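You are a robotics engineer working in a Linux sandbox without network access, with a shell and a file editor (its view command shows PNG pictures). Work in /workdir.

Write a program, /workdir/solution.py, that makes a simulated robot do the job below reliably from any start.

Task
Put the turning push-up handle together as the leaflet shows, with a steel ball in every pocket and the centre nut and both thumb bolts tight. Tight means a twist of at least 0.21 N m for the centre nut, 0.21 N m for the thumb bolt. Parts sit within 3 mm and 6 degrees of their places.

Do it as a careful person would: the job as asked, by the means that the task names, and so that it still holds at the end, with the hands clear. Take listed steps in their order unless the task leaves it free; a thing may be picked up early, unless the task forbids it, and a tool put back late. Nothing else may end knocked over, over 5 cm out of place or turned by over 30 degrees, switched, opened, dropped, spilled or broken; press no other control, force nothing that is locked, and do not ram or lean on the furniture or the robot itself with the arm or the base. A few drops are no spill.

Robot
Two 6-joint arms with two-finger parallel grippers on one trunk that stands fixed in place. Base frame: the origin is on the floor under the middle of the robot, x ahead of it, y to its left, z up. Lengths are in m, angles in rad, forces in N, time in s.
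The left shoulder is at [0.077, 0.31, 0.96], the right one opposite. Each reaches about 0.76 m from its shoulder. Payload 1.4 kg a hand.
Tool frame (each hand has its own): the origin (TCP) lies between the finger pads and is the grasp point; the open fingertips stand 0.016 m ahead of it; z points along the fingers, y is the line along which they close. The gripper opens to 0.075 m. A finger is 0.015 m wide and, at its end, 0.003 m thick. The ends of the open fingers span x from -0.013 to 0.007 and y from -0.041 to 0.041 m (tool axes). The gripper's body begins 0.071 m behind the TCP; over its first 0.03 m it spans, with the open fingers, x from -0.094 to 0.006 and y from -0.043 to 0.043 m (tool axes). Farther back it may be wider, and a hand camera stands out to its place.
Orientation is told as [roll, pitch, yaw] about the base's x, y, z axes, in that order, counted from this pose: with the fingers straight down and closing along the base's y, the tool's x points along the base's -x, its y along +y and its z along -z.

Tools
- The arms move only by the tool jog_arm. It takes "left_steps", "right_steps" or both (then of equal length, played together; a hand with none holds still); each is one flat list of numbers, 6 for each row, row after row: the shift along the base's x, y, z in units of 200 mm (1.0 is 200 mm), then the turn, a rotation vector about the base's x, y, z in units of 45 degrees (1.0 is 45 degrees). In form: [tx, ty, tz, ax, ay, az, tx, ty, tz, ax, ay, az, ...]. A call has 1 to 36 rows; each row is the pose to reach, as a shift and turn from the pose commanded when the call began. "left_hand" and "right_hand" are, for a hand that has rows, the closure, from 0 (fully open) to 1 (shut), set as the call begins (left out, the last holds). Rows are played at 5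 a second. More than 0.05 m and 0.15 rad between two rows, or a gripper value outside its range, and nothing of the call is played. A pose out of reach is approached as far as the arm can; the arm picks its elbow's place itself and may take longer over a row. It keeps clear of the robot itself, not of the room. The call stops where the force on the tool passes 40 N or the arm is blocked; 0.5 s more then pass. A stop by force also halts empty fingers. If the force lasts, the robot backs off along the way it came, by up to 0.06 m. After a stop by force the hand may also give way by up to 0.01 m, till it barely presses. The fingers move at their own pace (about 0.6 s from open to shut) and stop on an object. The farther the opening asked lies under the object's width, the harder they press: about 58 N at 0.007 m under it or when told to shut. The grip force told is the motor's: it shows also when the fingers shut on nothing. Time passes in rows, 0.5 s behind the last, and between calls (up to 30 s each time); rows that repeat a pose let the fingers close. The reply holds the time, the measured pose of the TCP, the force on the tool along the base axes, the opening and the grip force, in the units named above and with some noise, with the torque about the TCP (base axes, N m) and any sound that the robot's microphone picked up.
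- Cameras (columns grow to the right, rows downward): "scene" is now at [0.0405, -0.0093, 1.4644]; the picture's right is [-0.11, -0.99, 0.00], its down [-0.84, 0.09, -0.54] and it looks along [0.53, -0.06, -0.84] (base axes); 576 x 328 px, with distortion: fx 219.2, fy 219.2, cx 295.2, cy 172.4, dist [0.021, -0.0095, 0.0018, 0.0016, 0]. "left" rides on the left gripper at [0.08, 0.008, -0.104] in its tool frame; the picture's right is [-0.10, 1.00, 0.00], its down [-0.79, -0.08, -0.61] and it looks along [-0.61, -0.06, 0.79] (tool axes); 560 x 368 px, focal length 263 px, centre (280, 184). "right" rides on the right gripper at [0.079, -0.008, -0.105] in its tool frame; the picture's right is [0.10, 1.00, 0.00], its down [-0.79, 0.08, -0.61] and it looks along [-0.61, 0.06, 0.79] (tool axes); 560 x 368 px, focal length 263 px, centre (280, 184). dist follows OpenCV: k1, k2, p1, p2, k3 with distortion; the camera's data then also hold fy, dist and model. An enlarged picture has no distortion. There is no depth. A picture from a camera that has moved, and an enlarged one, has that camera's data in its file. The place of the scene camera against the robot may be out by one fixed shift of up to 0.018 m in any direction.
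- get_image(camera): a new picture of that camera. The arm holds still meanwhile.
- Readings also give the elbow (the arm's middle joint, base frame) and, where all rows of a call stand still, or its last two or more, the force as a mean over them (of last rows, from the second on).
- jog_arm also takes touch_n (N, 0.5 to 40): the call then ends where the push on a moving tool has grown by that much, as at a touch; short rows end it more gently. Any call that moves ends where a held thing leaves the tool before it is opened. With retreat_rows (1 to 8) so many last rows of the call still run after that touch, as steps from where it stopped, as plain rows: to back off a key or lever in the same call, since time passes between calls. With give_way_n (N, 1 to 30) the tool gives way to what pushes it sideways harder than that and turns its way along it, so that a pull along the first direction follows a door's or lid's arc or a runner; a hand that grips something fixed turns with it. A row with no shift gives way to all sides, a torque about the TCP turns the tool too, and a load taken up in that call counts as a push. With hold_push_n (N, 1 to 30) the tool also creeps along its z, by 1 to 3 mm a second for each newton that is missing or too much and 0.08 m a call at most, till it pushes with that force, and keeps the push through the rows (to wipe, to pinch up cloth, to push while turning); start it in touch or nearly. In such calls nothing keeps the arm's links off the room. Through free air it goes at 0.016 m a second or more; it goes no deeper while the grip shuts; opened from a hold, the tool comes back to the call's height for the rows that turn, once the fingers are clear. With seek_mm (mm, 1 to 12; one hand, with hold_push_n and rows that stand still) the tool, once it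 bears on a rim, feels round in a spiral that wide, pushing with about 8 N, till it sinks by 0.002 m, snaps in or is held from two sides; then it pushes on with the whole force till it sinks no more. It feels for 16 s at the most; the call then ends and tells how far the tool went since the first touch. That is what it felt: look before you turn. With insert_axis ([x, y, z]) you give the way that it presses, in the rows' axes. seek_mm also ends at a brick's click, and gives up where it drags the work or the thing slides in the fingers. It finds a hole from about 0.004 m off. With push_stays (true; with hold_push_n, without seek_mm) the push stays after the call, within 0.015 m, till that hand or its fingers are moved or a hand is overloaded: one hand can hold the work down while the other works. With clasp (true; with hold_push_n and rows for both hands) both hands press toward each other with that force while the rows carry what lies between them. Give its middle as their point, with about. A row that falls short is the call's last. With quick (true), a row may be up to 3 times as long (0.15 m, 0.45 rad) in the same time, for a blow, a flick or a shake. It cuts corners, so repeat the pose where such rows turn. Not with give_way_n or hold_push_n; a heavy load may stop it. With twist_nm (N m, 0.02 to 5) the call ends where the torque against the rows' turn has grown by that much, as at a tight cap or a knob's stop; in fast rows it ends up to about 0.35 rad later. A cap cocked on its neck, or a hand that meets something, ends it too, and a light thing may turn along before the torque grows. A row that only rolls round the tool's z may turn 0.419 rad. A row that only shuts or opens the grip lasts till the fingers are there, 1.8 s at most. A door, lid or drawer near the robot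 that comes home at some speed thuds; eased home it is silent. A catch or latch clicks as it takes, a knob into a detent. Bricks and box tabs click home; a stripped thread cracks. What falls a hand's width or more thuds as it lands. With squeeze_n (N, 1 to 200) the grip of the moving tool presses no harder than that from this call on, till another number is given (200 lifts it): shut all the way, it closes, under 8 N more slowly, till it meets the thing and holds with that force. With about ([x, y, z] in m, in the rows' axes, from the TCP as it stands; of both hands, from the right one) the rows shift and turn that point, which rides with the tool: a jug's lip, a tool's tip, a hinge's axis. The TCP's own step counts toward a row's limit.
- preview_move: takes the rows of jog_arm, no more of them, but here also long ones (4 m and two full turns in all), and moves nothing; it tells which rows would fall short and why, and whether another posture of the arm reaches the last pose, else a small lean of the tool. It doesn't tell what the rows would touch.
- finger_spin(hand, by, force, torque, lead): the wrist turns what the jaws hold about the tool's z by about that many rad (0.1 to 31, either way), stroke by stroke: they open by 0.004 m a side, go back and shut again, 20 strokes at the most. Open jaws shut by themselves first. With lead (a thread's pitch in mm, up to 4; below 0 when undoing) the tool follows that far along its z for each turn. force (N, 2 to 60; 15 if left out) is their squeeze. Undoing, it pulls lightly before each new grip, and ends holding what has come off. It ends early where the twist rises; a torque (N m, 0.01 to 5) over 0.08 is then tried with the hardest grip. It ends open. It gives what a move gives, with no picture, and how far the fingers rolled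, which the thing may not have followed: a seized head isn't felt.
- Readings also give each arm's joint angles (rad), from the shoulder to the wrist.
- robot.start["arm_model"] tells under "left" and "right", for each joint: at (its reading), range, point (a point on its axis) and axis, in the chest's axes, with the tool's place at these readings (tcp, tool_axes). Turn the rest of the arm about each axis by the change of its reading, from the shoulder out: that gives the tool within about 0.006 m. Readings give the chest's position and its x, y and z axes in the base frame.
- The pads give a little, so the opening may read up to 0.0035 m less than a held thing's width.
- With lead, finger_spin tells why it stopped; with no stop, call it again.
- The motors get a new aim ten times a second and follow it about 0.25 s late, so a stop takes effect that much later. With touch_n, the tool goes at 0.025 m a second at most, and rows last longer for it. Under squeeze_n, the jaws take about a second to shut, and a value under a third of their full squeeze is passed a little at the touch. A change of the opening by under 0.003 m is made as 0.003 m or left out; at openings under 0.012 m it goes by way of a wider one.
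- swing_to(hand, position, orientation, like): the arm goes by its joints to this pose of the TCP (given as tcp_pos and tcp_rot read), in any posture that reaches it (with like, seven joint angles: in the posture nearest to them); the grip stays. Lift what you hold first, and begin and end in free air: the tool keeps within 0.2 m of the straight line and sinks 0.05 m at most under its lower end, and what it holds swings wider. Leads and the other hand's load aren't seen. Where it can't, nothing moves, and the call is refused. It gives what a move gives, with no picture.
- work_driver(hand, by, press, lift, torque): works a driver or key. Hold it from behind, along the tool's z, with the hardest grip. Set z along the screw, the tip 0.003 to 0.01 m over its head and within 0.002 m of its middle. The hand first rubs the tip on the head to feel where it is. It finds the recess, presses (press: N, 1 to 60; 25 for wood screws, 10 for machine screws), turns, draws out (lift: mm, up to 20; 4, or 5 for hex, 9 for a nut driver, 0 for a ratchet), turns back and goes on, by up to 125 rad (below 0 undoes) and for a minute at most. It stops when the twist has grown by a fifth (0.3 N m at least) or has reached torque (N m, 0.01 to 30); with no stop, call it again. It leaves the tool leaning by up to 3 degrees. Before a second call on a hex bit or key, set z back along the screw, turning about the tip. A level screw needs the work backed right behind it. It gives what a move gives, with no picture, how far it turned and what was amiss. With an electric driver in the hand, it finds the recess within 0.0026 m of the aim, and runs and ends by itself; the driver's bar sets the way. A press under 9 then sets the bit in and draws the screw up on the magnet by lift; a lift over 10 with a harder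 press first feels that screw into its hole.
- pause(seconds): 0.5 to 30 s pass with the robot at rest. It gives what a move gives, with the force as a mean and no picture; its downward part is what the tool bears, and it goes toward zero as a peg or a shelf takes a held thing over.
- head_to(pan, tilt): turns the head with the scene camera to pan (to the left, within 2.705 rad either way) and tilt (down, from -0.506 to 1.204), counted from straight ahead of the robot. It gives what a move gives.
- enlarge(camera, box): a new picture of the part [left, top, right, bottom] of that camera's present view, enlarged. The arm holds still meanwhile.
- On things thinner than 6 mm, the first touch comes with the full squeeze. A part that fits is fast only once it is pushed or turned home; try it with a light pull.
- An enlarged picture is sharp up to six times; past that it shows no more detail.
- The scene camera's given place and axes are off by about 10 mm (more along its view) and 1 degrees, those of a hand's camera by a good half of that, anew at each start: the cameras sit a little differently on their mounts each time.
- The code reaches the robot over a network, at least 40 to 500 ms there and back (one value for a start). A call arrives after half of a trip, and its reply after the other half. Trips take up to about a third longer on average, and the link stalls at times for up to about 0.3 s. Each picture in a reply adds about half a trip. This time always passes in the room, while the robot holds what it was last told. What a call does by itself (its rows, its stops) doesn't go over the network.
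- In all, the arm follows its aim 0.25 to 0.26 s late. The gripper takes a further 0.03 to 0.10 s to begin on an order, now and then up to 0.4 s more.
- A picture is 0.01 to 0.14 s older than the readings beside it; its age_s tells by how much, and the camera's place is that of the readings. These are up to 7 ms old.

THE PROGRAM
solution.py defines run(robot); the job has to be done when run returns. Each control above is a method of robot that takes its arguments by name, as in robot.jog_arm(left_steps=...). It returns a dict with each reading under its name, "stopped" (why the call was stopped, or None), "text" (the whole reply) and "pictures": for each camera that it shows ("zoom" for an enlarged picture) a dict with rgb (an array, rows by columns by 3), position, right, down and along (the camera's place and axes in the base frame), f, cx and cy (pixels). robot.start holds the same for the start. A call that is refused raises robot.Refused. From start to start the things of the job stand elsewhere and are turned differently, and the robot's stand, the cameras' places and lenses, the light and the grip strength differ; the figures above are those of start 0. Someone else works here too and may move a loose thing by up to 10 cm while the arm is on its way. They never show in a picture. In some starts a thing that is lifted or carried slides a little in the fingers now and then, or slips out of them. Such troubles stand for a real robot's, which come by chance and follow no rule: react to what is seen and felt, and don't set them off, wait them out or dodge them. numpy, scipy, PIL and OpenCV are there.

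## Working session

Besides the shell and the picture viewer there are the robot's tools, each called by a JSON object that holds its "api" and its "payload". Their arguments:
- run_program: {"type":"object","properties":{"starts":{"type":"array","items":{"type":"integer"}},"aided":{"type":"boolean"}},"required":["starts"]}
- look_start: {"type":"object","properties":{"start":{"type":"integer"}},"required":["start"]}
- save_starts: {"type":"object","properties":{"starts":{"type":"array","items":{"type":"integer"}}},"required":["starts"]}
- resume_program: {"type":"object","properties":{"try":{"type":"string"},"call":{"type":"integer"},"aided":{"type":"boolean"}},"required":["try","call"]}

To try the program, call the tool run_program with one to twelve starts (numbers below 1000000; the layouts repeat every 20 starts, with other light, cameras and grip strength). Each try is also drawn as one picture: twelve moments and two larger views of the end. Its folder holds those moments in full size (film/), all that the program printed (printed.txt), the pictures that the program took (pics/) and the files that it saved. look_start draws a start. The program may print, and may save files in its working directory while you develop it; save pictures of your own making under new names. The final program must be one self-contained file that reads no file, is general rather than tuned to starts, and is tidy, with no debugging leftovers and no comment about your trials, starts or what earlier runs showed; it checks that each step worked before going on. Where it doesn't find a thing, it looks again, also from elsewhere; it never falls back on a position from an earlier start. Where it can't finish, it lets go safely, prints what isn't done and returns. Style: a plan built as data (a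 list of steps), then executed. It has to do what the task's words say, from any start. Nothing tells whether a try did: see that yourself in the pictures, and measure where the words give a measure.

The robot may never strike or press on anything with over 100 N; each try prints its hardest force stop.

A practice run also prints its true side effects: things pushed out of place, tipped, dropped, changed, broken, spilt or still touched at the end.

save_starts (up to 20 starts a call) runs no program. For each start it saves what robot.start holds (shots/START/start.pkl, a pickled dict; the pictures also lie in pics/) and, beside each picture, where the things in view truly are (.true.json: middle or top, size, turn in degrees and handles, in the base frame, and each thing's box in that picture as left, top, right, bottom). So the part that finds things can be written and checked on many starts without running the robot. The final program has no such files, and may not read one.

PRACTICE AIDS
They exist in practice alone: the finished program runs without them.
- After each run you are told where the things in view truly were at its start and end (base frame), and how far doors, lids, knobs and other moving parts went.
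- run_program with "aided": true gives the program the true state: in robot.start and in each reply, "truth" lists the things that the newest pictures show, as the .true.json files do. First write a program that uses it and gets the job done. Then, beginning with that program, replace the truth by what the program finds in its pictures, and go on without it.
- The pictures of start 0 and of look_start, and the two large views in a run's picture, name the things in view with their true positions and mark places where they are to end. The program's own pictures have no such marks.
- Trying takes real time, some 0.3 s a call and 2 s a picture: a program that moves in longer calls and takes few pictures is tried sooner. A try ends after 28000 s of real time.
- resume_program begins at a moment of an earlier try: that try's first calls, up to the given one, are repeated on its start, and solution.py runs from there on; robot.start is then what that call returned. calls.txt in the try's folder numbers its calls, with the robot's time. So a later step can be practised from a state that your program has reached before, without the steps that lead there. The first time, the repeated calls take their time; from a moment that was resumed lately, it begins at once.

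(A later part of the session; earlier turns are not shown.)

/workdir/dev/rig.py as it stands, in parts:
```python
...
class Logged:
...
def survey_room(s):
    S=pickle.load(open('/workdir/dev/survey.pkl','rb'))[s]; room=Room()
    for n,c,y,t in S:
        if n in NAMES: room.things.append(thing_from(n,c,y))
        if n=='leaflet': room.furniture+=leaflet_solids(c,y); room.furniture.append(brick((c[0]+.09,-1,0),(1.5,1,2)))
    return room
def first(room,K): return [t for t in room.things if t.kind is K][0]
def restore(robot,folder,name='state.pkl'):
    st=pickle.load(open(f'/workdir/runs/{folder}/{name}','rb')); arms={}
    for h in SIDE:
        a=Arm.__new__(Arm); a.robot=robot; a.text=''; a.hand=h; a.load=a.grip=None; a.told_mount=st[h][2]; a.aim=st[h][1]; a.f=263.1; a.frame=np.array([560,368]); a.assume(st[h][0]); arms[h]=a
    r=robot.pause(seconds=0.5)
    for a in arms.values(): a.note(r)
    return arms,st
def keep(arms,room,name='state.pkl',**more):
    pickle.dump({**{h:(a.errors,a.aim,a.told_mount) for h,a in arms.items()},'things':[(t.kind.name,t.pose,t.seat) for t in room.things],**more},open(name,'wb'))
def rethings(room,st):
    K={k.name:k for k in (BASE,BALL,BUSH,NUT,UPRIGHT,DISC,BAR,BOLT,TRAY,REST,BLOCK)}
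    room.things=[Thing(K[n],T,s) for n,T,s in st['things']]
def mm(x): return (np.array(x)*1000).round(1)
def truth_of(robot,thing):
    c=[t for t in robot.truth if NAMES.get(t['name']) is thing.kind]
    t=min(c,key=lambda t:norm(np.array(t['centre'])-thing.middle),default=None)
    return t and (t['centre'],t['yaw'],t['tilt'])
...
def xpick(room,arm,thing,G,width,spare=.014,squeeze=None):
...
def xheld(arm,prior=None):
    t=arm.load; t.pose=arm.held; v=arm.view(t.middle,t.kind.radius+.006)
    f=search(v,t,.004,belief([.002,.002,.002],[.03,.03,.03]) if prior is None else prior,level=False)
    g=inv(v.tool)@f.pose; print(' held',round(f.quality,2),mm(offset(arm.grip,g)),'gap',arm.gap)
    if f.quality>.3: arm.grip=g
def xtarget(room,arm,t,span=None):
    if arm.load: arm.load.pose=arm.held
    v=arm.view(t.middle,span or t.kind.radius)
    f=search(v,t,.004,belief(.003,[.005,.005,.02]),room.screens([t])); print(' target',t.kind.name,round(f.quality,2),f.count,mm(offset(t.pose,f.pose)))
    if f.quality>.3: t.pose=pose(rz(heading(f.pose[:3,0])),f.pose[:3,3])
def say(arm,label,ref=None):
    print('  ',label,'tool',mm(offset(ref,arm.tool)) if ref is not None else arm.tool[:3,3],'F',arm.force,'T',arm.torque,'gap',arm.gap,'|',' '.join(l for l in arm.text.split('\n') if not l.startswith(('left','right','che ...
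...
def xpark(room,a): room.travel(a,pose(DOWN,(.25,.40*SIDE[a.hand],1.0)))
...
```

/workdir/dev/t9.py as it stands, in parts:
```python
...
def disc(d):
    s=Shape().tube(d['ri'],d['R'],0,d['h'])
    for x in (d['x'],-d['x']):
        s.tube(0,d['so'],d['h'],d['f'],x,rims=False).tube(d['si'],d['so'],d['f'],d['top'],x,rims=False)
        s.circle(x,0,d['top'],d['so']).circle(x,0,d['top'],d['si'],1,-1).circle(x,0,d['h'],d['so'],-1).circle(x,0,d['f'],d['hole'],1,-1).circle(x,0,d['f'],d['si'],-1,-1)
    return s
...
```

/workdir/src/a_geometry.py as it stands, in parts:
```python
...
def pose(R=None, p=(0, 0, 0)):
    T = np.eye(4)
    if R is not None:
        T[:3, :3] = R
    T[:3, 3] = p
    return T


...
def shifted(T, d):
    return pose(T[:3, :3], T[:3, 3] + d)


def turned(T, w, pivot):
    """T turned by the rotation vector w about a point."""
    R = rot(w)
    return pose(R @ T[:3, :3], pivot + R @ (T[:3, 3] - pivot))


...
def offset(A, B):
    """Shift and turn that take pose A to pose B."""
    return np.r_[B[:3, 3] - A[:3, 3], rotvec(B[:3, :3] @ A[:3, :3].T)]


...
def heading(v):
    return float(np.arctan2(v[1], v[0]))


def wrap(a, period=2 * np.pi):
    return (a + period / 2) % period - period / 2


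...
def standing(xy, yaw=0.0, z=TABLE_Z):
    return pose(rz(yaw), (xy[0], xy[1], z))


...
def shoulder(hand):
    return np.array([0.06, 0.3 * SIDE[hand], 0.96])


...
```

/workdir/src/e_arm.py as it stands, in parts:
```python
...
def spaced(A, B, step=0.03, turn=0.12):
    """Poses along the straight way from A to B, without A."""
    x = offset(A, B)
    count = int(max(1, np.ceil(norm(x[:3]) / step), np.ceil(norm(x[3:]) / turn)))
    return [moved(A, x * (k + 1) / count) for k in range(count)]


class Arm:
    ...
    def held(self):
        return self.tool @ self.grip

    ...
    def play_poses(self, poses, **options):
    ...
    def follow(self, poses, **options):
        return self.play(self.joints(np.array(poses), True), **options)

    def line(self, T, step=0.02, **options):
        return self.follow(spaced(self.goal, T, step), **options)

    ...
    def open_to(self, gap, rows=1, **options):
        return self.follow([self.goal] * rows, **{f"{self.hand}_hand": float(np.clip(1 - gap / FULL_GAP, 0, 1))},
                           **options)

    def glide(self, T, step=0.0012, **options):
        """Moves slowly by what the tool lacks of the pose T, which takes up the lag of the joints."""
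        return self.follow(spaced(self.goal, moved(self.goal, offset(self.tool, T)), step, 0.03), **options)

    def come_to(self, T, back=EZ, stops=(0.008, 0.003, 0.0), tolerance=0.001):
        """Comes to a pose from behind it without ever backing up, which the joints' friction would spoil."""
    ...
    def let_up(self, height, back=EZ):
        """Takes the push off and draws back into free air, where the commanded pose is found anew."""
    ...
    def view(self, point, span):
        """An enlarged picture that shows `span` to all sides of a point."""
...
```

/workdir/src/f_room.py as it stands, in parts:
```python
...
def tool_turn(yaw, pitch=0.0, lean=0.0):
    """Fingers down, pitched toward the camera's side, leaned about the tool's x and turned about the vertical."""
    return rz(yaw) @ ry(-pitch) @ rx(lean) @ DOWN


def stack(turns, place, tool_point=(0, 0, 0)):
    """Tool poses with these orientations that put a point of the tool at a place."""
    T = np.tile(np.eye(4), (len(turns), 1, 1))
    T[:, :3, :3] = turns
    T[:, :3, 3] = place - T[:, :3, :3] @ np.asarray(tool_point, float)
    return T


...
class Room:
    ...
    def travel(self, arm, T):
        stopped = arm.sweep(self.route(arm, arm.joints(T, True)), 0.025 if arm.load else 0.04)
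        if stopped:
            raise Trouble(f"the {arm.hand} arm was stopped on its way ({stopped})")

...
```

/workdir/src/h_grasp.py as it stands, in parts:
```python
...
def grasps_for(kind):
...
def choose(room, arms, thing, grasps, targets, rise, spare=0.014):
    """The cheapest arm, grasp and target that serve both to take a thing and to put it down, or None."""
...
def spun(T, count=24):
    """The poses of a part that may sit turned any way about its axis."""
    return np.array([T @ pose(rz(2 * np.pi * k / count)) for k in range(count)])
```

```bash
cd /workdir; cat runs/020_start10/printed.txt | cut -c1-260
```

```text
   turned -119 axis [-0.9  0.6] T0 -0.01 tool [-5.  -0.6 -2.3  3.2  0.3 14.8] F [-3.9 -2.1  2.1] T [0.04 0.05 0.07] gap 0.0295 | 
     back [ 2.9 -1.8  0.5]
   turned -120 axis [-0.5  0.2] T0 -0.08 tool [-2.  -0.9 -4.8 -2.8 -6.9  6.7] F [-6.4 -3.8 -1. ] T [ 0.19 -0.06  0.02] gap 0.0295 | 
     back [ 0.  -0.1  0.9]
   turned -120 axis [-0.4  0.5] T0 0.07 tool [ -0.4  -0.3  -3.1  -0.6 -20.9  10.4] F [-6.6 -4.2  0.4] T [0.   0.   0.11] gap 0.0295 | 
     back [ 0.1  0.1 -0.5]
   turned -120 axis [-0.1  0.2] T0 -0.03 tool [ -0.1  -0.8  -5.9  -1.8 -13.9   7. ] F [-7.9 -6.4  1.3] T [ 0.25 -0.14  0.1 ] gap 0.0299 | 
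     back [ 1.  -0.1  0.3]
   turned -119 axis [ 1.4 -1. ] T0 -0.05 tool [  0.6  -0.9  -1.7  -1.5 -22.9  10.2] F [4.9 3.5 1.2] T [-0.17  0.14  0.05] gap 0.0295 | 
     back [-0.1 -1.2 -0.4]
   turned -119 axis [ 0.2 -0.3] T0 -0.04 tool [ -0.7  -0.3  -2.4  -0.3 -18.7  17.3] F [-2.2 -0.8  2.8] T [-0.11 -0.01  0.09] gap 0.0295 | 
     back [-0.3  0.6 -0.1]
   turned -119 axis [ 0.2 -0.6] T0 0.06 tool [ -1.3  -0.3  -2.5   3.4 -13.7  15.1] F [0.8 1.1 0.4] T [-0.13 -0.05  0.07] gap 0.0295 | 
     back [0.3 0.3 0.6]
   turned -119 axis [-0.7  0.8] T0 -0.02 tool [-2.  -0.1 -3.5 -0.7 -6.8 11.1] F [-0.2  0.  -0.3] T [ 0.07 -0.06  0.09] gap 0.0295 | 
     back [-0.9 -0.8 -1.5]
   turned -119 axis [-0.  -0.7] T0 0.0 tool [ -0.6  -0.6  -2.8  -1.5 -20.8  12.2] F [-1.1 -0.2  1.4] T [-0.12  0.06  0.08] gap 0.0295 | 
     back [0.3 0.4 0.7]
   turned -119 axis [ 0.8 -0.2] T0 -0.11 tool [ -1.1   0.   -1.    1.7 -18.7  18.8] F [1.9 2.5 2.9] T [-0.16 -0.07  0.06] gap 0.0299 | 
     back [ 0.2 -1.7  0.6]
   turned -19 axis [-0.4  2.3] T0 0.03 tool [   2.1   -2.3   -3.1   12.1  -11.6 1763.7] F [2.6 0.6 0.4] T [ 0.01  0.1  -0.04] gap 0.0295 | stopped in row 4 (right hand): the torque grew by the amount asked; the commanded pose is now the measured one
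     truth handle base [0.481, -0.025, 0.767] -90.0 0 
     truth turning disc [0.481, -0.024, 0.783] 37.0 1 
     truth centre nut [0.481, -0.025, 0.786] 58.0 0 
checkpoint 44
   hard tool [-0.3  0.2 -0.3 -2.4  1.4 -1.5] F [-1.1 -1.2 -1. ] T [-0.01  0.09  0.04] gap 0.0292 | 
   more tool [ -0.2   0.1  -0.3  -1.9   1.5 -15.5] F [-0.1 -0.4 -0.8] T [0.03 0.   0.16] gap 0.0292 | 
     truth handle base [0.481, -0.025, 0.767] -90.0 0 
     truth centre nut [0.481, -0.025, 0.786] 57.0 0 
   more tool [  0.3  -0.4  -0.2   0.1   1.6 -51.5] F [2.3 1.1 0.2] T [-0.11 -0.15  0.19] gap 0.0292 | 
     truth handle base [0.481, -0.025, 0.767] -91.0 0 
     truth centre nut [0.481, -0.025, 0.786] 55.0 0 
   more tool [  0.4   0.2   0.3  -0.8  -1.  -92.9] F [6.1 3.5 0.2] T [-0.13 -0.09  0.28] gap 0.0292 | 
     truth handle base [0.481, -0.024, 0.767] -92.0 0 
     truth centre nut [0.481, -0.024, 0.786] 53.0 0 
   more tool [  -0.8    1.3   -0.3   -0.1    0.7 -123.4] F [-3.5 -2.8  0.5] T [0.03 0.18 0.2 ] gap 0.0292 | 
     truth handle base [0.481, -0.024, 0.767] -93.0 0 
     truth centre nut [0.481, -0.024, 0.786] 51.0 0 
   more tool [  -0.1    0.4   -0.    -1.1    0.1 -163.3] F [ 1.3  0.  -0.5] T [-0.03 -0.04  0.25] gap 0.0292 | 
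     truth handle base [0.481, -0.024, 0.767] -93.0 0 
     truth centre nut [0.481, -0.024, 0.786] 49.0 0 
   more tool [  -0.6    0.3   -0.1   -1.2   -0.4 -200.3] F [2.7 0.9 0.9] T [-0.01  0.    0.28] gap 0.0292 | 
     truth handle base [0.481, -0.024, 0.767] -95.0 0 
     truth centre nut [0.481, -0.024, 0.786] 47.0 0 
   more tool [  -1.7    1.7   -0.4   -4.4   -1.3 -238.2] F [-2.2 -3.   1.6] T [0.1  0.12 0.48] gap 0.0292 | 
     truth handle base [0.48, -0.023, 0.767] -96.0 0 
     truth centre nut [0.48, -0.023, 0.786] 44.0 0 
   more tool [  -1.4    1.2   -0.4    0.6   -1.5 -278.2] F [-0.6 -2.5  0.7] T [0.04 0.06 0.39] gap 0.0292 | 
     truth handle base [0.48, -0.023, 0.767] -98.0 0 
     truth centre nut [0.48, -0.023, 0.786] 42.0 0 
   more tool [  -1.3    0.6   -0.2   -0.7   -0.3 -319.7] F [1.8 1.2 0.5] T [0.01 0.   0.29] gap 0.0292 | 
     truth handle base [0.48, -0.023, 0.767] -99.0 0 
     truth centre nut [0.48, -0.023, 0.786] 40.0 0 
   more tool [  -1.2    0.8   -0.2    0.1    0.9 -362.3] F [2.2 0.9 0.7] T [-0.04 -0.01  0.29] gap 0.0292 | 
     truth handle base [0.48, -0.023, 0.767] -102.0 0 
     truth centre nut [0.48, -0.023, 0.786] 38.0 0 
   more tool [  -1.2    1.1   -0.3   -0.     0.1 -406.2] F [ 0.7 -0.6 -0.5] T [-0.07  0.01  0.25] gap 0.0292 | 
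     truth handle base [0.481, -0.023, 0.767] -104.0 0 
     truth centre nut [0.481, -0.023, 0.786] 35.0 0 
   more tool [  -0.8    1.1   -0.2   -1.     0.3 -444.9] F [-1.4 -0.6 -0.5] T [0.04 0.05 0.19] gap 0.0292 | 
     truth handle base [0.481, -0.022, 0.767] -106.0 0 
     truth centre nut [0.481, -0.022, 0.786] 33.0 0 
   more tool [  -0.8    1.3   -0.1   -1.    -0.6 -484.9] F [2.2 1.7 0.2] T [-0.07 -0.01  0.3 ] gap 0.0292 | 
     truth handle base [0.481, -0.022, 0.767] -108.0 0 
     truth centre nut [0.481, -0.022, 0.786] 31.0 0 
   more tool [  -1.     1.5   -0.3   -0.8   -1.2 -512.9] F [3.  0.3 1. ] T [0.12 0.07 0.38] gap 0.0292 | 
     truth handle base [0.481, -0.022, 0.767] -109.0 0 
     truth centre nut [0.481, -0.022, 0.786] 29.0 0 
```

```bash
cd /workdir; cat >> dev/rig.py <<'E'
def tr(robot,name):
    c=[t for t in robot.truth if name in t['name']]
    return c[0] if c else {'yaw':np.nan,'centre':[np.nan]*3,'tilt':np.nan}
E
cat > solution.py <<'E'
exec(open('/workdir/dev/rig.py').read())
def run(robot):
    robot=Logged(robot); room=survey_room(10)
    arms,st=restore(robot,'020_start10'); rethings(room,st); base=first(room,BASE); disc=first(room,DISC); t=first(room,NUT)
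    arm=arms['right']; c=st['c']; z=st['z']
    def at(yaw,z): return stack([tool_turn(yaw,12*DEG)],np.r_[c,z+.011],(0.0005,0,.010))[0]
    out=heading(t.middle-shoulder('right')); y0=out+25*DEG; y0+=wrap(58*DEG-y0,60*DEG); print((y0-out)/DEG)
    arm.open_to(.04,3); arm.line(at(y0,z+.003)); arm.come_to(at(y0,z)); arm.follow([arm.goal]*4,right_hand=1.0,squeeze_n=200); B=arm.tool; say(arm,'grip',B)
    arm.follow([arm.goal]*25,hold_push_n=20); say(arm,'push',B); print(mm(offset(arm.tool,arm.goal)))
    for k in range(26):
        arm.play_poses(spaced(arm.aim,turned(arm.aim,-.03*EZ,arm.read[:3,3]),1,.015)+[turned(arm.aim,-.03*EZ,arm.read[:3,3])]*2); arm.view(t.middle,.05)
        say(arm,f"rel {wrap(tr(robot,'nut')['yaw']-tr(robot,'base')['yaw'],360):.0f} base {tr(robot,'base')['yaw']}",B)
    arm.open_to(.04,3); say(arm,'open',B); arm.let_up(.04); say(arm,'up',B)
E
```

```text
(no output)
```

{"api": "resume_program", "payload": {"try": "020_start10", "call": 354, "aided": true}}

```text
start 10: the program ran to its end; ended at 757 s after 61 calls; force stops 0; side effects: none; picture: runs/021_start10/film.png
truly, at the start (base frame, m): handle base middle [0.48, -0.025, 0.767], turned -90.0 degrees; steel ball middle [0.29, 0.172, 0.748], turned 173.0 degrees; steel ball middle [0.336, 0.04, 0.748], turned 17.0 degrees; steel ball middle [0.391, 0.312, 0.748], turned 170.0 degrees; steel ball middle [0.477, 0.204, 0.748], turned -116.0 degrees; steel ball middle [0.346, 0.172, 0.756], turned -14.0 degrees; steel ball middle [0.305, -0.012, 0.748], turned 50.0 degrees; bronze bush middle [0.494, 0.101, 0.753], turned -49.0 degrees; turning disc middle [0.377, -0.262, 0.753], turned 4.0 degrees; grip bar middle [0.653, -0.262, 0.756], turned 82.0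 degrees; upright middle [0.344, 0.285, 0.77], turned -175.0 degrees; upright middle [0.48, 0.252, 0.77], turned 96.0 degrees; centre nut middle [0.332, -0.107, 0.748], turned 3.0 degrees; thumb bolt middle [0.607, -0.155, 0.749], turned 20.0 degrees; thumb bolt middle [0.552, -0.341, 0.749], turned -86.0 degrees; leaflet middle [0.654, 0.115, 0.882], turned -90.0 degrees
truly, at the end (base frame, m): handle base middle [0.484, -0.022, 0.767], turned -92.0 degrees; turning disc middle [0.484, -0.021, 0.781], turned 32.0 degrees; grip bar middle [0.653, -0.262, 0.756], turned 82.0 degrees; upright middle [0.344, 0.285, 0.77], turned -175.0 degrees; upright middle [0.48, 0.252, 0.77], turned 96.0 degrees; centre nut middle [0.484, -0.022, 0.786], turned 36.0 degrees; thumb bolt middle [0.607, -0.155, 0.749], turned 20.0 degrees; leaflet middle [0.654, 0.115, 0.882], turned -90.0 degrees; pencil middle [0.37, 0.7, 0.964], turned -100.0 degrees
17.9] T [-0.06  0.35  0.26] gap 0.0295 | 
   rel 142 base -91.0 tool [   2.5    2.6   -4.8  -39.    22.9 -242.2] F [-2.1 -2.1 20.4] T [-0.06  0.33  0.27] gap 0.0295 | 
   rel 142 base -91.0 tool [   2.9    2.9   -4.9  -38.5   19.6 -276.2] F [-3.3 -2.3 19.5] T [-0.11  0.36  0.16] gap 0.0295 | 
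   rel 142 base -91.0 tool [   3.1    3.5   -5.   -38.6   17.8 -312.5] F [-5.9 -3.  17.7] T [-0.04  0.36  0.12] gap 0.0292 | 
   rel 142 base -91.0 tool [   3.5    3.6   -4.9  -38.5   18.  -331.8] F [-5.7 -3.7 19.7] T [-0.04  0.16  0.17] gap 0.0292 | 
   rel 142 base -91.0 tool [   3.8    3.7   -5.2  -39.3   18.3 -355.6] F [-4.9 -4.3 18.4] T [-0.04  0.26  0.22] gap 0.0292 | 
   rel 142 base -91.0 tool [   4.1    3.8   -5.5  -38.4   15.7 -375.3] F [-4.  -4.1 18.9] T [-0.04  0.38  0.31] gap 0.0292 | 
   rel 140 base -91.0 tool [   4.4    4.    -5.3  -38.7   13.4 -403.9] F [-2.9 -2.2 19.1] T [-0.13  0.29  0.35] gap 0.0292 | 
   rel 139 base -91.0 tool [   4.2    3.9   -5.4  -38.7   15.2 -424.9] F [-4.7 -4.3 17.6] T [0.01 0.26 0.35] gap 0.0292 | 
   rel 138 base -91.0 tool [   4.5    4.1   -5.4  -38.9   14.5 -454.1] F [-5.7 -4.2 17.7] T [-0.06  0.34  0.42] gap 0.0292 | 
   rel 137 base -91.0 tool [   4.7    4.1   -5.1  -38.7   13.3 -481. ] F [-2.2 -2.1 18.7] T [-0.07  0.44  0.42] gap 0.0292 | 
   rel 135 base -91.0 tool [   4.7    4.4   -5.3  -38.    11.7 -506.4] F [-4.2 -4.8 18.7] T [0.2  0.45 0.43] gap 0.0292 | 
   rel 135 base -92.0 tool [   4.9    4.1   -5.4  -38.6   11.4 -533.6] F [-8.3 -7.3 18.4] T [0.13 0.19 0.6 ] gap 0.0292 | 
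   rel 134 base -92.0 tool [   5.2    4.5   -5.6  -38.7   11.9 -563. ] F [-9.6 -7.  16.9] T [0.2  0.07 0.46] gap 0.0292 | 
   rel 133 base -92.0 tool [   4.9    4.4   -5.3  -37.6   11.9 -584.9] F [-4.5 -4.  18.5] T [0.02 0.35 0.52] gap 0.0292 | 
   rel 131 base -92.0 tool [   5.5    4.8   -5.5  -38.5   10.6 -616. ] F [-3.1 -2.9 18.7] T [-0.03  0.32  0.53] gap 0.0292 | 
   rel 130 base -92.0 tool [   5.7    4.6   -5.6  -38.6    9.6 -642.8] F [-5.3 -4.4 17.6] T [0.18 0.3  0.57] gap 0.0292 | 
   rel 129 base -92.0 tool [   5.8    4.9   -5.6  -35.2    7.3 -663.6] F [-1.9 -3.  19.2] T [0.1  0.39 0.58] gap 0.0292 | 
   rel 128 base -92.0 tool [   6.     5.    -5.4  -37.4    8.3 -695. ] F [-2.2 -2.9 18.1] T [0.21 0.39 0.6 ] gap 0.0292 | 
   open tool [   7.6    4.7   -7.6  -35.2    2.1 -740.2] F [-3.6 -3.3 17.1] T [0.25 0.26 0.2 ] gap 0.04 | 
   up tool [  15.8   10.    36.6  -11.2  -18.  -773.6] F [-4.9 -3.3 -0.6] T [0.08 0.   0.07] gap 0.0403 |
```

```bash
cd /workdir; cat runs/021_start10/printed.txt | cut -c1-260
```

```text
25.153783922715377
   grip tool [0. 0. 0. 0. 0. 0.] F [ 2.1  1.  -0.2] T [0.01 0.13 0.  ] gap 0.0299 | 
   push tool [ -0.2   2.8  -4.  -31.1  30.    2.3] F [-7.6 -5.  18.6] T [-0.02 -0.07  0.07] gap 0.0299 | 
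[  9.1   8.6 -57.4  36.3 -38.4  -1.8]
   rel 149 base -91.0 tool [  0.4   1.8  -4.3 -32.4  27.9 -11.8] F [-5.4 -3.8 19.5] T [-0.16  0.12  0.17] gap 0.0299 | 
   rel 147 base -91.0 tool [  0.8   1.5  -4.5 -34.3  29.9 -39.8] F [-11.4  -8.5  20.2] T [ 0.11 -0.13  0.2 ] gap 0.0299 | 
   rel 146 base -91.0 tool [  1.    1.7  -4.4 -35.2  29.2 -67.5] F [-6.1 -5.2 19.8] T [-0.07  0.14  0.25] gap 0.0299 | 
   rel 145 base -91.0 tool [  1.    2.   -4.4 -34.4  25.3 -94. ] F [-3.5 -2.4 20.3] T [-0.1   0.23  0.24] gap 0.0299 | 
   rel 144 base -91.0 tool [   0.8    2.    -4.7  -37.7   24.1 -123.6] F [-6.1 -4.8 19. ] T [-0.03  0.24  0.3 ] gap 0.0299 | 
   rel 143 base -91.0 tool [   1.5    1.7   -4.7  -40.    27.4 -146.7] F [-5.4 -5.5 19.4] T [-0.03  0.16  0.26] gap 0.0299 | 
   rel 143 base -91.0 tool [   1.6    2.1   -4.5  -38.9   24.5 -174.3] F [-4.1 -2.3 19.6] T [-0.07  0.2   0.3 ] gap 0.0295 | 
   rel 142 base -91.0 tool [   2.2    2.1   -4.7  -42.    24.6 -209.3] F [-5.4 -3.4 17.9] T [-0.06  0.35  0.26] gap 0.0295 | 
   rel 142 base -91.0 tool [   2.5    2.6   -4.8  -39.    22.9 -242.2] F [-2.1 -2.1 20.4] T [-0.06  0.33  0.27] gap 0.0295 | 
   rel 142 base -91.0 tool [   2.9    2.9   -4.9  -38.5   19.6 -276.2] F [-3.3 -2.3 19.5] T [-0.11  0.36  0.16] gap 0.0295 | 
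   rel 142 base -91.0 tool [   3.1    3.5   -5.   -38.6   17.8 -312.5] F [-5.9 -3.  17.7] T [-0.04  0.36  0.12] gap 0.0292 | 
   rel 142 base -91.0 tool [   3.5    3.6   -4.9  -38.5   18.  -331.8] F [-5.7 -3.7 19.7] T [-0.04  0.16  0.17] gap 0.0292 | 
   rel 142 base -91.0 tool [   3.8    3.7   -5.2  -39.3   18.3 -355.6] F [-4.9 -4.3 18.4] T [-0.04  0.26  0.22] gap 0.0292 | 
   rel 142 base -91.0 tool [   4.1    3.8   -5.5  -38.4   15.7 -375.3] F [-4.  -4.1 18.9] T [-0.04  0.38  0.31] gap 0.0292 | 
   rel 140 base -91.0 tool [   4.4    4.    -5.3  -38.7   13.4 -403.9] F [-2.9 -2.2 19.1] T [-0.13  0.29  0.35] gap 0.0292 | 
   rel 139 base -91.0 tool [   4.2    3.9   -5.4  -38.7   15.2 -424.9] F [-4.7 -4.3 17.6] T [0.01 0.26 0.35] gap 0.0292 | 
   rel 138 base -91.0 tool [   4.5    4.1   -5.4  -38.9   14.5 -454.1] F [-5.7 -4.2 17.7] T [-0.06  0.34  0.42] gap 0.0292 | 
   rel 137 base -91.0 tool [   4.7    4.1   -5.1  -38.7   13.3 -481. ] F [-2.2 -2.1 18.7] T [-0.07  0.44  0.42] gap 0.0292 | 
   rel 135 base -91.0 tool [   4.7    4.4   -5.3  -38.    11.7 -506.4] F [-4.2 -4.8 18.7] T [0.2  0.45 0.43] gap 0.0292 | 
   rel 135 base -92.0 tool [   4.9    4.1   -5.4  -38.6   11.4 -533.6] F [-8.3 -7.3 18.4] T [0.13 0.19 0.6 ] gap 0.0292 | 
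   rel 134 base -92.0 tool [   5.2    4.5   -5.6  -38.7   11.9 -563. ] F [-9.6 -7.  16.9] T [0.2  0.07 0.46] gap 0.0292 | 
   rel 133 base -92.0 tool [   4.9    4.4   -5.3  -37.6   11.9 -584.9] F [-4.5 -4.  18.5] T [0.02 0.35 0.52] gap 0.0292 | 
   rel 131 base -92.0 tool [   5.5    4.8   -5.5  -38.5   10.6 -616. ] F [-3.1 -2.9 18.7] T [-0.03  0.32  0.53] gap 0.0292 | 
   rel 130 base -92.0 tool [   5.7    4.6   -5.6  -38.6    9.6 -642.8] F [-5.3 -4.4 17.6] T [0.18 0.3  0.57] gap 0.0292 | 
   rel 129 base -92.0 tool [   5.8    4.9   -5.6  -35.2    7.3 -663.6] F [-1.9 -3.  19.2] T [0.1  0.39 0.58] gap 0.0292 | 
   rel 128 base -92.0 tool [   6.     5.    -5.4  -37.4    8.3 -695. ] F [-2.2 -2.9 18.1] T [0.21 0.39 0.6 ] gap 0.0292 | 
   open tool [   7.6    4.7   -7.6  -35.2    2.1 -740.2] F [-3.6 -3.3 17.1] T [0.25 0.26 0.2 ] gap 0.04 | 
   up tool [  15.8   10.    36.6  -11.2  -18.  -773.6] F [-4.9 -3.3 -0.6] T [0.08 0.   0.07] gap 0.0403 | 
```

```bash
cd /workdir; cat > solution.py <<'E'
exec(open('/workdir/dev/rig.py').read())
def run(robot):
    robot=Logged(robot); room=survey_room(10)
    arms,st=restore(robot,'020_start10'); rethings(room,st); base=first(room,BASE); disc=first(room,DISC); nut=first(room,NUT)
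    arms['right'].aim=shifted(arms['right'].read,.003*EZ); xpark(room,arms['right'])
    base.pose=standing((.484,-.022),-92*DEG); disc.pose=standing((.484,-.022),32*DEG,.768); nut.pose=standing((.484,-.022),0,.778)
    for side,t in zip((1,-1),[t for t in room.things if t.kind is UPRIGHT]):
        seat=lambda: shifted(disc.pose,disc.pose[:3,:3]@(side*SOCKET_X,0,SOCKET_FLOOR))
        c,arm,G,w,tg=choose(room,arms.values(),t,grasps_for(UPRIGHT),spun(seat()),.04); print(arm.hand,round(c,2),'tilt',round(np.degrees(np.arccos(-G[2,2]))))
        xpick(room,arm,t,G,w,squeeze=200)
        def T(up,d=(0,0,0)): return pose(tg[:3,:3],seat()[:3,3]+up*EZ+d)@inv(arm.grip)
        room.travel(arm,T(.035)); xheld(arm); xtarget(room,arm,disc); print(tr(robot,'disc'))
        arm.come_to(T(.0125)); say(arm,'over',T(0)); xheld(arm); xtarget(room,arm,disc); print(truth_of(robot,t),tr(robot,'disc')['yaw'],arm.held[:3,3],seat()[:3,3])
        arm.glide(T(.003)); say(arm,'in',T(0)); xheld(arm); print(truth_of(robot,t),tr(robot,'disc')['yaw'])
        for k in range(4):
            arm.line(shifted(arm.goal,-.008*EZ),.002); say(arm,'push',T(0)); xheld(arm); print(truth_of(robot,t),tr(robot,'disc')['yaw'])
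        arm.line(shifted(arm.goal,.03*EZ),.006); say(arm,'ease',T(0))
        arm.open_to(.036,3); arm.load=None; t.pose=seat(); arm.line(shifted(arm.goal,.04*EZ)); xtarget(room,arm,t);  xtarget(room,arm,disc); print(truth_of(robot,t),tr(robot,'disc'))
    xpark(room,arm); keep(arms,room); print('checkpoint',robot.n)
E
```

```text
(no output)
```

{"api": "resume_program", "payload": {"try": "021_start10", "call": 415, "aided": true}}

```text
start 10: the program ran to its end; ended at 858 s after 71 calls; force stops 0; side effects: none; picture: runs/022_start10/film.png
truly, at the start (base frame, m): handle base middle [0.48, -0.025, 0.767], turned -90.0 degrees; steel ball middle [0.29, 0.172, 0.748], turned 173.0 degrees; steel ball middle [0.336, 0.04, 0.748], turned 17.0 degrees; steel ball middle [0.391, 0.312, 0.748], turned 170.0 degrees; steel ball middle [0.477, 0.204, 0.748], turned -116.0 degrees; steel ball middle [0.346, 0.172, 0.756], turned -14.0 degrees; steel ball middle [0.305, -0.012, 0.748], turned 50.0 degrees; bronze bush middle [0.494, 0.101, 0.753], turned -49.0 degrees; turning disc middle [0.377, -0.262, 0.753], turned 4.0 degrees; grip bar middle [0.653, -0.262, 0.756], turned 82.0 degrees; upright middle [0.344, 0.285, 0.77], turned -175.0 degrees; upright middle [0.48, 0.252, 0.77], turned 96.0 degrees; centre nut middle [0.332, -0.107, 0.748], turned 3.0 degrees; thumb bolt middle [0.607, -0.155, 0.749], turned 20.0 degrees; thumb bolt middle [0.552, -0.341, 0.749], turned -86.0 degrees; leaflet middle [0.654, 0.115, 0.882], turned -90.0 degrees
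truly, at the end (base frame, m): handle base middle [0.484, -0.022, 0.767], turned -92.0 degrees; turning disc middle [0.484, -0.021, 0.781], turned 32.0 degrees; grip bar middle [0.653, -0.262, 0.756], turned 82.0 degrees; upright middle [0.491, 0.126, 0.75], turned 120.0 degrees; upright middle [0.453, -0.01, 0.795], turned 166.0 degrees; centre nut middle [0.484, -0.022, 0.786], turned 36.0 degrees; thumb bolt middle [0.607, -0.155, 0.749], turned 20.0 degrees; thumb bolt middle [0.552, -0.341, 0.749], turned -86.0 degrees; pencil middle [0.37, 0.7, 0.964], turned -100.0 degrees; yellow plug middle [0.355, -0.611, 0.747], turned 1.0 degrees; green plug middle [0.427, -0.641, 0.747], turned 1.0 degrees
right 0.21 202 [-1.7  2.  -0.4  0.2  0.3 -0. ]
 target disc 0.95 242 [ 0.3  0.6 -0.8 -1.4 -0.4 -5.9]
([0.491, 0.126, 0.75], 120.0, 90) {'name': 'turning disc', 'centre': [0.484, -0.021, 0.781], 'size': [0.148, 0.148, 0.026], 'yaw': 32.0, 'tilt': 0, 'foot_top_z': [0.768, 0.794]}
left 0.32 tilt 10
 look upright 0.87 [-5.5  3.8  0.8  3.1  1.3 -0.1] ([0.48, 0.252, 0.77], 96.0, 0) [0.4745 0.2558 0.7408]
 look upright 0.85 [ 0.1  0.8  0.3  4.2  1.7 -0.1] ([0.48, 0.252, 0.77], 96.0, 0) [0.4746 0.2566 0.7411]
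 at grasp [-0.8 -0.8 -1.8  1.1  8.2 -2. ]
 gap 0.0198 
 held 0.94 [ 0.8 -0.  -0.1 -0.6 -3.6 -0.6] gap 0.0198
 target disc 0.9 304 [-3.4 -1.4 -0.4 -2.1  3.  -6.9]
{'name': 'turning disc', 'centre': [0.484, -0.021, 0.781], 'size': [0.148, 0.148, 0.026], 'yaw': 32.0, 'tilt': 0, 'foot_top_z': [0.768, 0.794]}
   over tool [-1.  -0.1 13.4 -3.5  0.6 -2.4] F [ 6.9 -4.8 -0.5] T [0.04 0.03 0.02] gap 0.0198 | 
 held 0.96 [ 0.2  0.  -0.4  0.5 -1.5 -0.3] gap 0.0198
 target disc 0.86 302 [ 0.2  0.6 -0.5 -2.5  3.5  1. ]
([0.435, -0.049, 0.827], 128.0, 0) 32.0 [ 0.434  -0.0479  0.7979] [ 0.4362 -0.0488  0.7842]
   in tool [ 1.5 -2.  10.3 -6.8 -8.  -1.1] F [-1.1  0.2  0.8] T [ 0.03  0.   -0.03] gap 0.0198 | 
 held 0.95 [ 0.   0.1 -0.2 -1.2 -1.3 -0.6] gap 0.0198
([0.438, -0.05, 0.824], 128.0, 1) 32.0
   push tool [ 0.7 -3.3 10.1 -8.8 -9.8 -2.7] F [ 6.5 -3.6  3.2] T [ 0.12 -0.04  0.  ] gap 0.0198 | 
 held 0.95 [ 0.1  0.  -0.2 -0.1 -0.6  1.6] gap 0.0198
([0.438, -0.051, 0.824], 128.0, 1) 32.0
   push tool [  1.2  -3.9   9.1 -17.3 -11.7  -2.7] F [1.  0.9 4.9] T [ 0.17 -0.05  0.  ] gap 0.0198 | 
 held 0.93 [ 0.   0.  -0.  -0.1 -0.1 -0.3] gap 0.0198
([0.439, -0.051, 0.824], 128.0, 1) 32.0
   push tool [  1.3  -3.9   8.9 -28.6  -9.2  -1. ] F [-0.2  1.   6.8] T [ 0.21 -0.01  0.03] gap 0.0198 | 
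 held 0.93 [-0.1  0.   0.1 -0.7  0.2 -0.7] gap 0.0198
([0.439, -0.051, 0.824], 128.0, 2) 32.0
   push tool [  1.7  -4.5   8.2 -36.8  -6.8   0.7] F [1.2 2.3 9.9] T [ 0.24 -0.03  0.05] gap 0.0198 | 
 held 0.94 [-0.1  0.   0.  -0.9 -2.6 -0.7] gap 0.0198
([0.439, -0.052, 0.824], 128.0, 2) 32.0
   ease tool [  0.7  -5.2  11.4 -23.1  -2.4  -1.5] F [-8.6  5.9 -0.9] T [-0.09 -0.04 -0.06] gap 0.0198 | 
 target upright 0.41 216 [-1.9 -3.4  0.4 -0.5  0.3 -0. ]
 target disc 0.92 288 [-0.4 -0.5 -0.   0.4  2.  10.6]
([0.453, -0.01, 0.795], 166.0, 110) {'name': 'turning disc', 'centre': [0.484, -0.021, 0.781], 'size': [0.148, 0.148, 0.026], 'yaw': 32.0, 'tilt': 0, 'foot_top_z': [0.768, 0.794]}
checkpoint 71
```

```bash
cd /workdir; cat runs/022_start10/printed.txt | cut -c1-220
```

```text
left 1.02 tilt 20
 look upright 0.81 [-5.1  2.1  0.8  2.6 -0.5  0.1] ([0.344, 0.285, 0.77], -175.0, 0) [0.3389 0.2871 0.7408]
 look upright 0.78 [ 0.1  0.7 -0.3  2.8 -0.3  0.3] ([0.344, 0.285, 0.77], -175.0, 0) [0.3391 0.2877 0.7405]
 at grasp [ 0.1  0.1 -0.4  0.3 -2.3 -1.4]
 gap 0.0209 
 held 0.93 [-0.2 -0.2  1.3  3.2 -3.7 -2.2] gap 0.0209
 target disc 0.95 319 [ 0.7  1.6  0.4 -3.3 -2.1  9.9]
{'name': 'turning disc', 'centre': [0.484, -0.021, 0.781], 'size': [0.148, 0.148, 0.026], 'yaw': 32.0, 'tilt': 0, 'foot_top_z': [0.768, 0.794]}
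   over tool [-0.1  0.5 10.7 -0.2  0.  -2.3] F [ 8.1 -4.4 -1.1] T [0.05 0.04 0.03] gap 0.0209 | 
 held 0.85 [ 0.   0.   0.1 -0.3  2.9  0.9] gap 0.0209
 target disc 0.92 326 [ 0.9  1.   0.5 -3.4 -2.6  3.2]
([0.53, 0.006, 0.827], 151.0, 0) 32.0 [0.5308 0.009  0.7969] [0.5319 0.0104 0.7859]
   in tool [ 0.  -0.3  7.4 -3.8 -7.3 -0.2] F [ 1.1 -1.8  2.3] T [0.03 0.03 0.04] gap 0.0209 | 
 held 0.91 [ 0.  -0.1 -0.   1.7  0.1 -1.6] gap 0.0209
([0.53, 0.006, 0.824], 151.0, 0) 32.0
   push tool [ -0.3  -0.6   6.7 -10.3 -13.9  -0.4] F [ 1.7 -2.   4. ] T [ 0.08  0.1  -0.02] gap 0.0209 | 
 held 0.95 [-0.   0.   0.   0.   0.4  0.5] gap 0.0209
([0.53, 0.006, 0.824], 151.0, 1) 32.0
   push tool [  3.6  -3.4   6.2 -21.6 -29.9  -1.9] F [ 2.6 -0.8  4.2] T [0.03 0.12 0.01] gap 0.0209 | 
 held 0.94 [ 0.   0.1 -0.  -1.6 -1.   0.9] gap 0.0209
([0.535, 0.003, 0.824], 151.0, 2) 32.0
   push tool [  3.4  -3.5   5.7 -24.  -37.7  -2.3] F [ 1.8 -0.1  6.1] T [ 0.06  0.17 -0.02] gap 0.0209 | 
 held 0.88 [-0.   0.  -0.   0.3 -0.   0.4] gap 0.0209
([0.535, 0.003, 0.824], 151.0, 2) 32.0
   push tool [  4.1  -3.9   4.8 -26.1 -41.1  -1.8] F [ 2.8 -1.7  9.4] T [ 0.09  0.19 -0.04] gap 0.0209 | 
 held 0.95 [ 0.3 -0.1 -0.2  1.4  6.2 -1.1] gap 0.0209
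([0.535, 0.003, 0.824], 151.0, 2) 32.0
   ease tool [  0.1  -0.8   8.7 -11.6 -12.3  -1.9] F [-3.4  2.1 -0.9] T [ 0.03 -0.06  0.03] gap 0.0209 | 
 target upright 0.21 202 [-1.7  2.  -0.4  0.2  0.3 -0. ]
 target disc 0.95 242 [ 0.3  0.6 -0.8 -1.4 -0.4 -5.9]
([0.491, 0.126, 0.75], 120.0, 90) {'name': 'turning disc', 'centre': [0.484, -0.021, 0.781], 'size': [0.148, 0.148, 0.026], 'yaw': 32.0, 'tilt': 0, 'foot_top_z': [0.768, 0.794]}
left 0.32 tilt 10
 look upright 0.87 [-5.5  3.8  0.8  3.1  1.3 -0.1] ([0.48, 0.252, 0.77], 96.0, 0) [0.4745 0.2558 0.7408]
 look upright 0.85 [ 0.1  0.8  0.3  4.2  1.7 -0.1] ([0.48, 0.252, 0.77], 96.0, 0) [0.4746 0.2566 0.7411]
 at grasp [-0.8 -0.8 -1.8  1.1  8.2 -2. ]
 gap 0.0198 
 held 0.94 [ 0.8 -0.  -0.1 -0.6 -3.6 -0.6] gap 0.0198
 target disc 0.9 304 [-3.4 -1.4 -0.4 -2.1  3.  -6.9]
{'name': 'turning disc', 'centre': [0.484, -0.021, 0.781], 'size': [0.148, 0.148, 0.026], 'yaw': 32.0, 'tilt': 0, 'foot_top_z': [0.768, 0.794]}
   over tool [-1.  -0.1 13.4 -3.5  0.6 -2.4] F [ 6.9 -4.8 -0.5] T [0.04 0.03 0.02] gap 0.0198 | 
 held 0.96 [ 0.2  0.  -0.4  0.5 -1.5 -0.3] gap 0.0198
 target disc 0.86 302 [ 0.2  0.6 -0.5 -2.5  3.5  1. ]
([0.435, -0.049, 0.827], 128.0, 0) 32.0 [ 0.434  -0.0479  0.7979] [ 0.4362 -0.0488  0.7842]
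   in tool [ 1.5 -2.  10.3 -6.8 -8.  -1.1] F [-1.1  0.2  0.8] T [ 0.03  0.   -0.03] gap 0.0198 | 
 held 0.95 [ 0.   0.1 -0.2 -1.2 -1.3 -0.6] gap 0.0198
([0.438, -0.05, 0.824], 128.0, 1) 32.0
   push tool [ 0.7 -3.3 10.1 -8.8 -9.8 -2.7] F [ 6.5 -3.6  3.2] T [ 0.12 -0.04  0.  ] gap 0.0198 | 
 held 0.95 [ 0.1  0.  -0.2 -0.1 -0.6  1.6] gap 0.0198
([0.438, -0.051, 0.824], 128.0, 1) 32.0
   push tool [  1.2  -3.9   9.1 -17.3 -11.7  -2.7] F [1.  0.9 4.9] T [ 0.17 -0.05  0.  ] gap 0.0198 | 
 held 0.93 [ 0.   0.  -0.  -0.1 -0.1 -0.3] gap 0.0198
([0.439, -0.051, 0.824], 128.0, 1) 32.0
   push tool [  1.3  -3.9   8.9 -28.6  -9.2  -1. ] F [-0.2  1.   6.8] T [ 0.21 -0.01  0.03] gap 0.0198 | 
 held 0.93 [-0.1  0.   0.1 -0.7  0.2 -0.7] gap 0.0198
([0.439, -0.051, 0.824], 128.0, 2) 32.0
   push tool [  1.7  -4.5   8.2 -36.8  -6.8   0.7] F [1.2 2.3 9.9] T [ 0.24 -0.03  0.05] gap 0.0198 | 
 held 0.94 [-0.1  0.   0.  -0.9 -2.6 -0.7] gap 0.0198
([0.439, -0.052, 0.824], 128.0, 2) 32.0
   ease tool [  0.7  -5.2  11.4 -23.1  -2.4  -1.5] F [-8.6  5.9 -0.9] T [-0.09 -0.04 -0.06] gap 0.0198 | 
 target upright 0.41 216 [-1.9 -3.4  0.4 -0.5  0.3 -0. ]
 target disc 0.92 288 [-0.4 -0.5 -0.   0.4  2.  10.6]
([0.453, -0.01, 0.795], 166.0, 110) {'name': 'turning disc', 'centre': [0.484, -0.021, 0.781], 'size': [0.148, 0.148, 0.026], 'yaw': 32.0, 'tilt': 0, 'foot_top_z': [0.768, 0.794]}
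checkpoint 71
```

```bash
cd /workdir; cat > solution.py <<'E'
exec(open('/workdir/dev/rig.py').read())
def run(robot):
    robot=Logged(robot); room=survey_room(10)
    arms,st=restore(robot,'020_start10'); rethings(room,st); base=first(room,BASE); disc=first(room,DISC); nut=first(room,NUT)
    arms['right'].aim=shifted(arms['right'].read,.003*EZ); xpark(room,arms['right'])
    base.pose=standing((.484,-.022),-92*DEG); disc.pose=standing((.484,-.022),32*DEG,.768); nut.pose=standing((.484,-.022),0,.778)
    side=1; t=first(room,UPRIGHT)
    seat=lambda: shifted(disc.pose,disc.pose[:3,:3]@(side*SOCKET_X,0,SOCKET_FLOOR))
    c,arm,G,w,tg=choose(room,arms.values(),t,grasps_for(UPRIGHT),spun(seat()),.04)
    xpick(room,arm,t,G,w,squeeze=200)
    def T(up,d=(0,0,0)): return pose(tg[:3,:3],seat()[:3,3]+up*EZ+d)@inv(arm.grip)
    room.travel(arm,T(.035)); xheld(arm); xtarget(room,arm,disc)
    arm.come_to(T(.02)); xheld(arm); xtarget(room,arm,disc)
    keep(arms,room,grip=arm.grip,tg=tg); print('checkpoint',robot.n)
    def state(l):
        v=arm.view(t.middle,.06); say(arm,l,T(0)); print('        foot',mm((arm.held-seat())[:3,3]),truth_of(robot,t),tr(robot,'disc')['yaw'],tr(robot,'base')['centre'],'t',robot.last['clock'])
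    for d in ((0,0,0),(.002,0,0),(0,.002,0),(-.002,-.001,0)):
        print('seek',d); arm.come_to(T(.011,d),tolerance=.0006); state('over')
        arm.follow([arm.goal]*3,hold_push_n=8,seek_mm=3,insert_axis=[0,0,-1]); state('seek')
        arm.let_up(.018); state('up'); xheld(arm); xtarget(room,arm,disc)
E
```

```text
(no output)
```

{"api": "resume_program", "payload": {"try": "021_start10", "call": 415, "aided": true}}

```text
start 10: the program ran to its end; ended at 902 s after 70 calls; force stops 0; side effects: push leg is still touched; picture: runs/023_start10/film.png
truly, at the start (base frame, m): handle base middle [0.48, -0.025, 0.767], turned -90.0 degrees; steel ball middle [0.29, 0.172, 0.748], turned 173.0 degrees; steel ball middle [0.336, 0.04, 0.748], turned 17.0 degrees; steel ball middle [0.391, 0.312, 0.748], turned 170.0 degrees; steel ball middle [0.477, 0.204, 0.748], turned -116.0 degrees; steel ball middle [0.346, 0.172, 0.756], turned -14.0 degrees; steel ball middle [0.305, -0.012, 0.748], turned 50.0 degrees; bronze bush middle [0.494, 0.101, 0.753], turned -49.0 degrees; turning disc middle [0.377, -0.262, 0.753], turned 4.0 degrees; grip bar middle [0.653, -0.262, 0.756], turned 82.0 degrees; upright middle [0.344, 0.285, 0.77], turned -175.0 degrees; upright middle [0.48, 0.252, 0.77], turned 96.0 degrees; centre nut middle [0.332, -0.107, 0.748], turned 3.0 degrees; thumb bolt middle [0.607, -0.155, 0.749], turned 20.0 degrees; thumb bolt middle [0.552, -0.341, 0.749], turned -86.0 degrees; leaflet middle [0.654, 0.115, 0.882], turned -90.0 degrees
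truly, at the end (base frame, m): handle base middle [0.484, -0.022, 0.767], turned -93.0 degrees; bronze bush middle [0.484, -0.022, 0.765], turned 124.0 degrees; turning disc middle [0.485, -0.022, 0.781], turned 32.0 degrees; grip bar middle [0.653, -0.262, 0.756], turned 82.0 degrees; upright middle [0.525, 0.01, 0.842], turned 152.0 degrees; upright middle [0.48, 0.252, 0.77], turned 96.0 degrees; centre nut middle [0.484, -0.022, 0.786], turned 36.0 degrees; thumb bolt middle [0.607, -0.155, 0.749], turned 20.0 degrees; thumb bolt middle [0.552, -0.341, 0.749], turned -86.0 degrees; leaflet middle [0.654, 0.115, 0.882], turned -90.0 degrees; yellow plug middle [0.355, -0.611, 0.747], turned 1.0 degrees; green plug middle [0.427, -0.641, 0.747], turned 1.0 degrees
0.  -3.  -7.2  1. ] gap 0.0209
 target disc 0.92 335 [-0.6  0.1 -0.5  1.   0.4 43. ]
seek (0.002, 0, 0)
   over tool [0.3 0.1 9.9 0.9 2.5 1.9] F [-10.4   6.5  -1.2] T [-0.01 -0.08  0.05] gap 0.0209 | 
        foot [0.2 0.1 9.9] ([0.529, 0.01, 0.825], 152.0, 0) 35.0 [0.484, -0.022, 0.767] t 829.3
   seek tool [   1.1    0.9    4.6  -88.8 -124.7  -13.4] F [-5.8  2.6  9.2] T [-0.07 -0.03  0.09] gap 0.0209 | the left tool went since the first touch: [0.0, 0.0003, -0.0013]
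        foot [ 7.1 -3.5  5.5] ([0.532, 0.007, 0.824], 151.0, 9) 31.0 [0.484, -0.022, 0.767] t 848.1
   up tool [-23.5  18.2  23.2 -10.2  -6.2   1. ] F [ 0.  -0.3 -0.6] T [-0.05  0.02 -0.04] gap 0.0209 | 
        foot [-23.2  17.7  23.2] ([0.505, 0.026, 0.839], 151.0, 1) 36.0 [0.484, -0.022, 0.767] t 851.0
 held 0.84 [-0.2  0.1  0.  -1.1 -6.8  0.3] gap 0.0209
 target disc 0.9 344 [ 0.8  1.5 -0.3  1.9  0.9 13.5]
seek (0, 0.002, 0)
   over tool [ 0.1  0.8 13.1  3.   3.  -1.3] F [-2.5  1.9 -0.3] T [-0.04  0.01  0.  ] gap 0.0209 | 
        foot [-0.   1.  13.1] ([0.53, 0.014, 0.828], 151.0, 1) 36.0 [0.484, -0.022, 0.767] t 858.9
   seek tool [   0.7    4.3    6.6  -66.3 -107.    -0.6] F [-4.3  1.7  7.4] T [0.08 0.04 0.05] gap 0.0209 | the left tool went since the first touch: [0.0002, 0.0, 0.0003]
        foot [5.9 1.1 7.2] ([0.532, 0.013, 0.825], 151.0, 7) 32.0 [0.484, -0.022, 0.767] t 877.5
   up tool [-21.   21.8  24.9   2.4   5.4   1.7] F [-2.   1.3 -0.6] T [ 0.01  0.02 -0.01] gap 0.0209 | 
        foot [-21.3  22.   24.9] ([0.508, 0.033, 0.84], 151.0, 1) 32.0 [0.484, -0.022, 0.767] t 881.4
 held 0.9 [ 0.3 -0.  -0.1  0.1  8.5 -0.1] gap 0.0209
 target disc 0.93 343 [  0.8  -0.7  -0.1  -0.   -2.2 -47.3]
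seek (-0.002, -0.001, 0)
   over tool [-2.  -1.4  9.5  2.7  1.5  2. ] F [ 2.5 -2.1  0.6] T [0.01 0.01 0.  ] gap 0.0209 | 
        foot [-2.1 -1.3  9.5] ([0.529, 0.008, 0.824], 151.0, 0) 32.0 [0.484, -0.022, 0.767] t 893.6
   seek tool [  4.9  -7.    7.6 -34.  -58.1   1.1] F [ 2.  -0.8  7.4] T [ 0.03  0.13 -0.03] gap 0.0209 | the left tool went since the first touch: [0.0081, -0.0051, -0.0001]
        foot [ 7.7 -8.7  7.9] ([0.538, 0.002, 0.824], 152.0, 4) 32.0 [0.484, -0.022, 0.767] t 898.3
   up tool [-6.4 -0.1 27.3  1.  -2.   1.4] F [-2.2  2.5 -1.9] T [-0.06 -0.03 -0.01] gap 0.0209 | 
        foot [-6.3  0.  27.3] ([0.525, 0.01, 0.842], 152.0, 0) 32.0 [0.484, -0.022, 0.767] t 901.1
 held 0.93 [ 0.1 -0.1 -0.   1.8  1.8 -0.6] gap 0.0209
 target disc 0.94 338 [ -0.7  -1.9   0.5  -0.   -1.2 -11.2]
```

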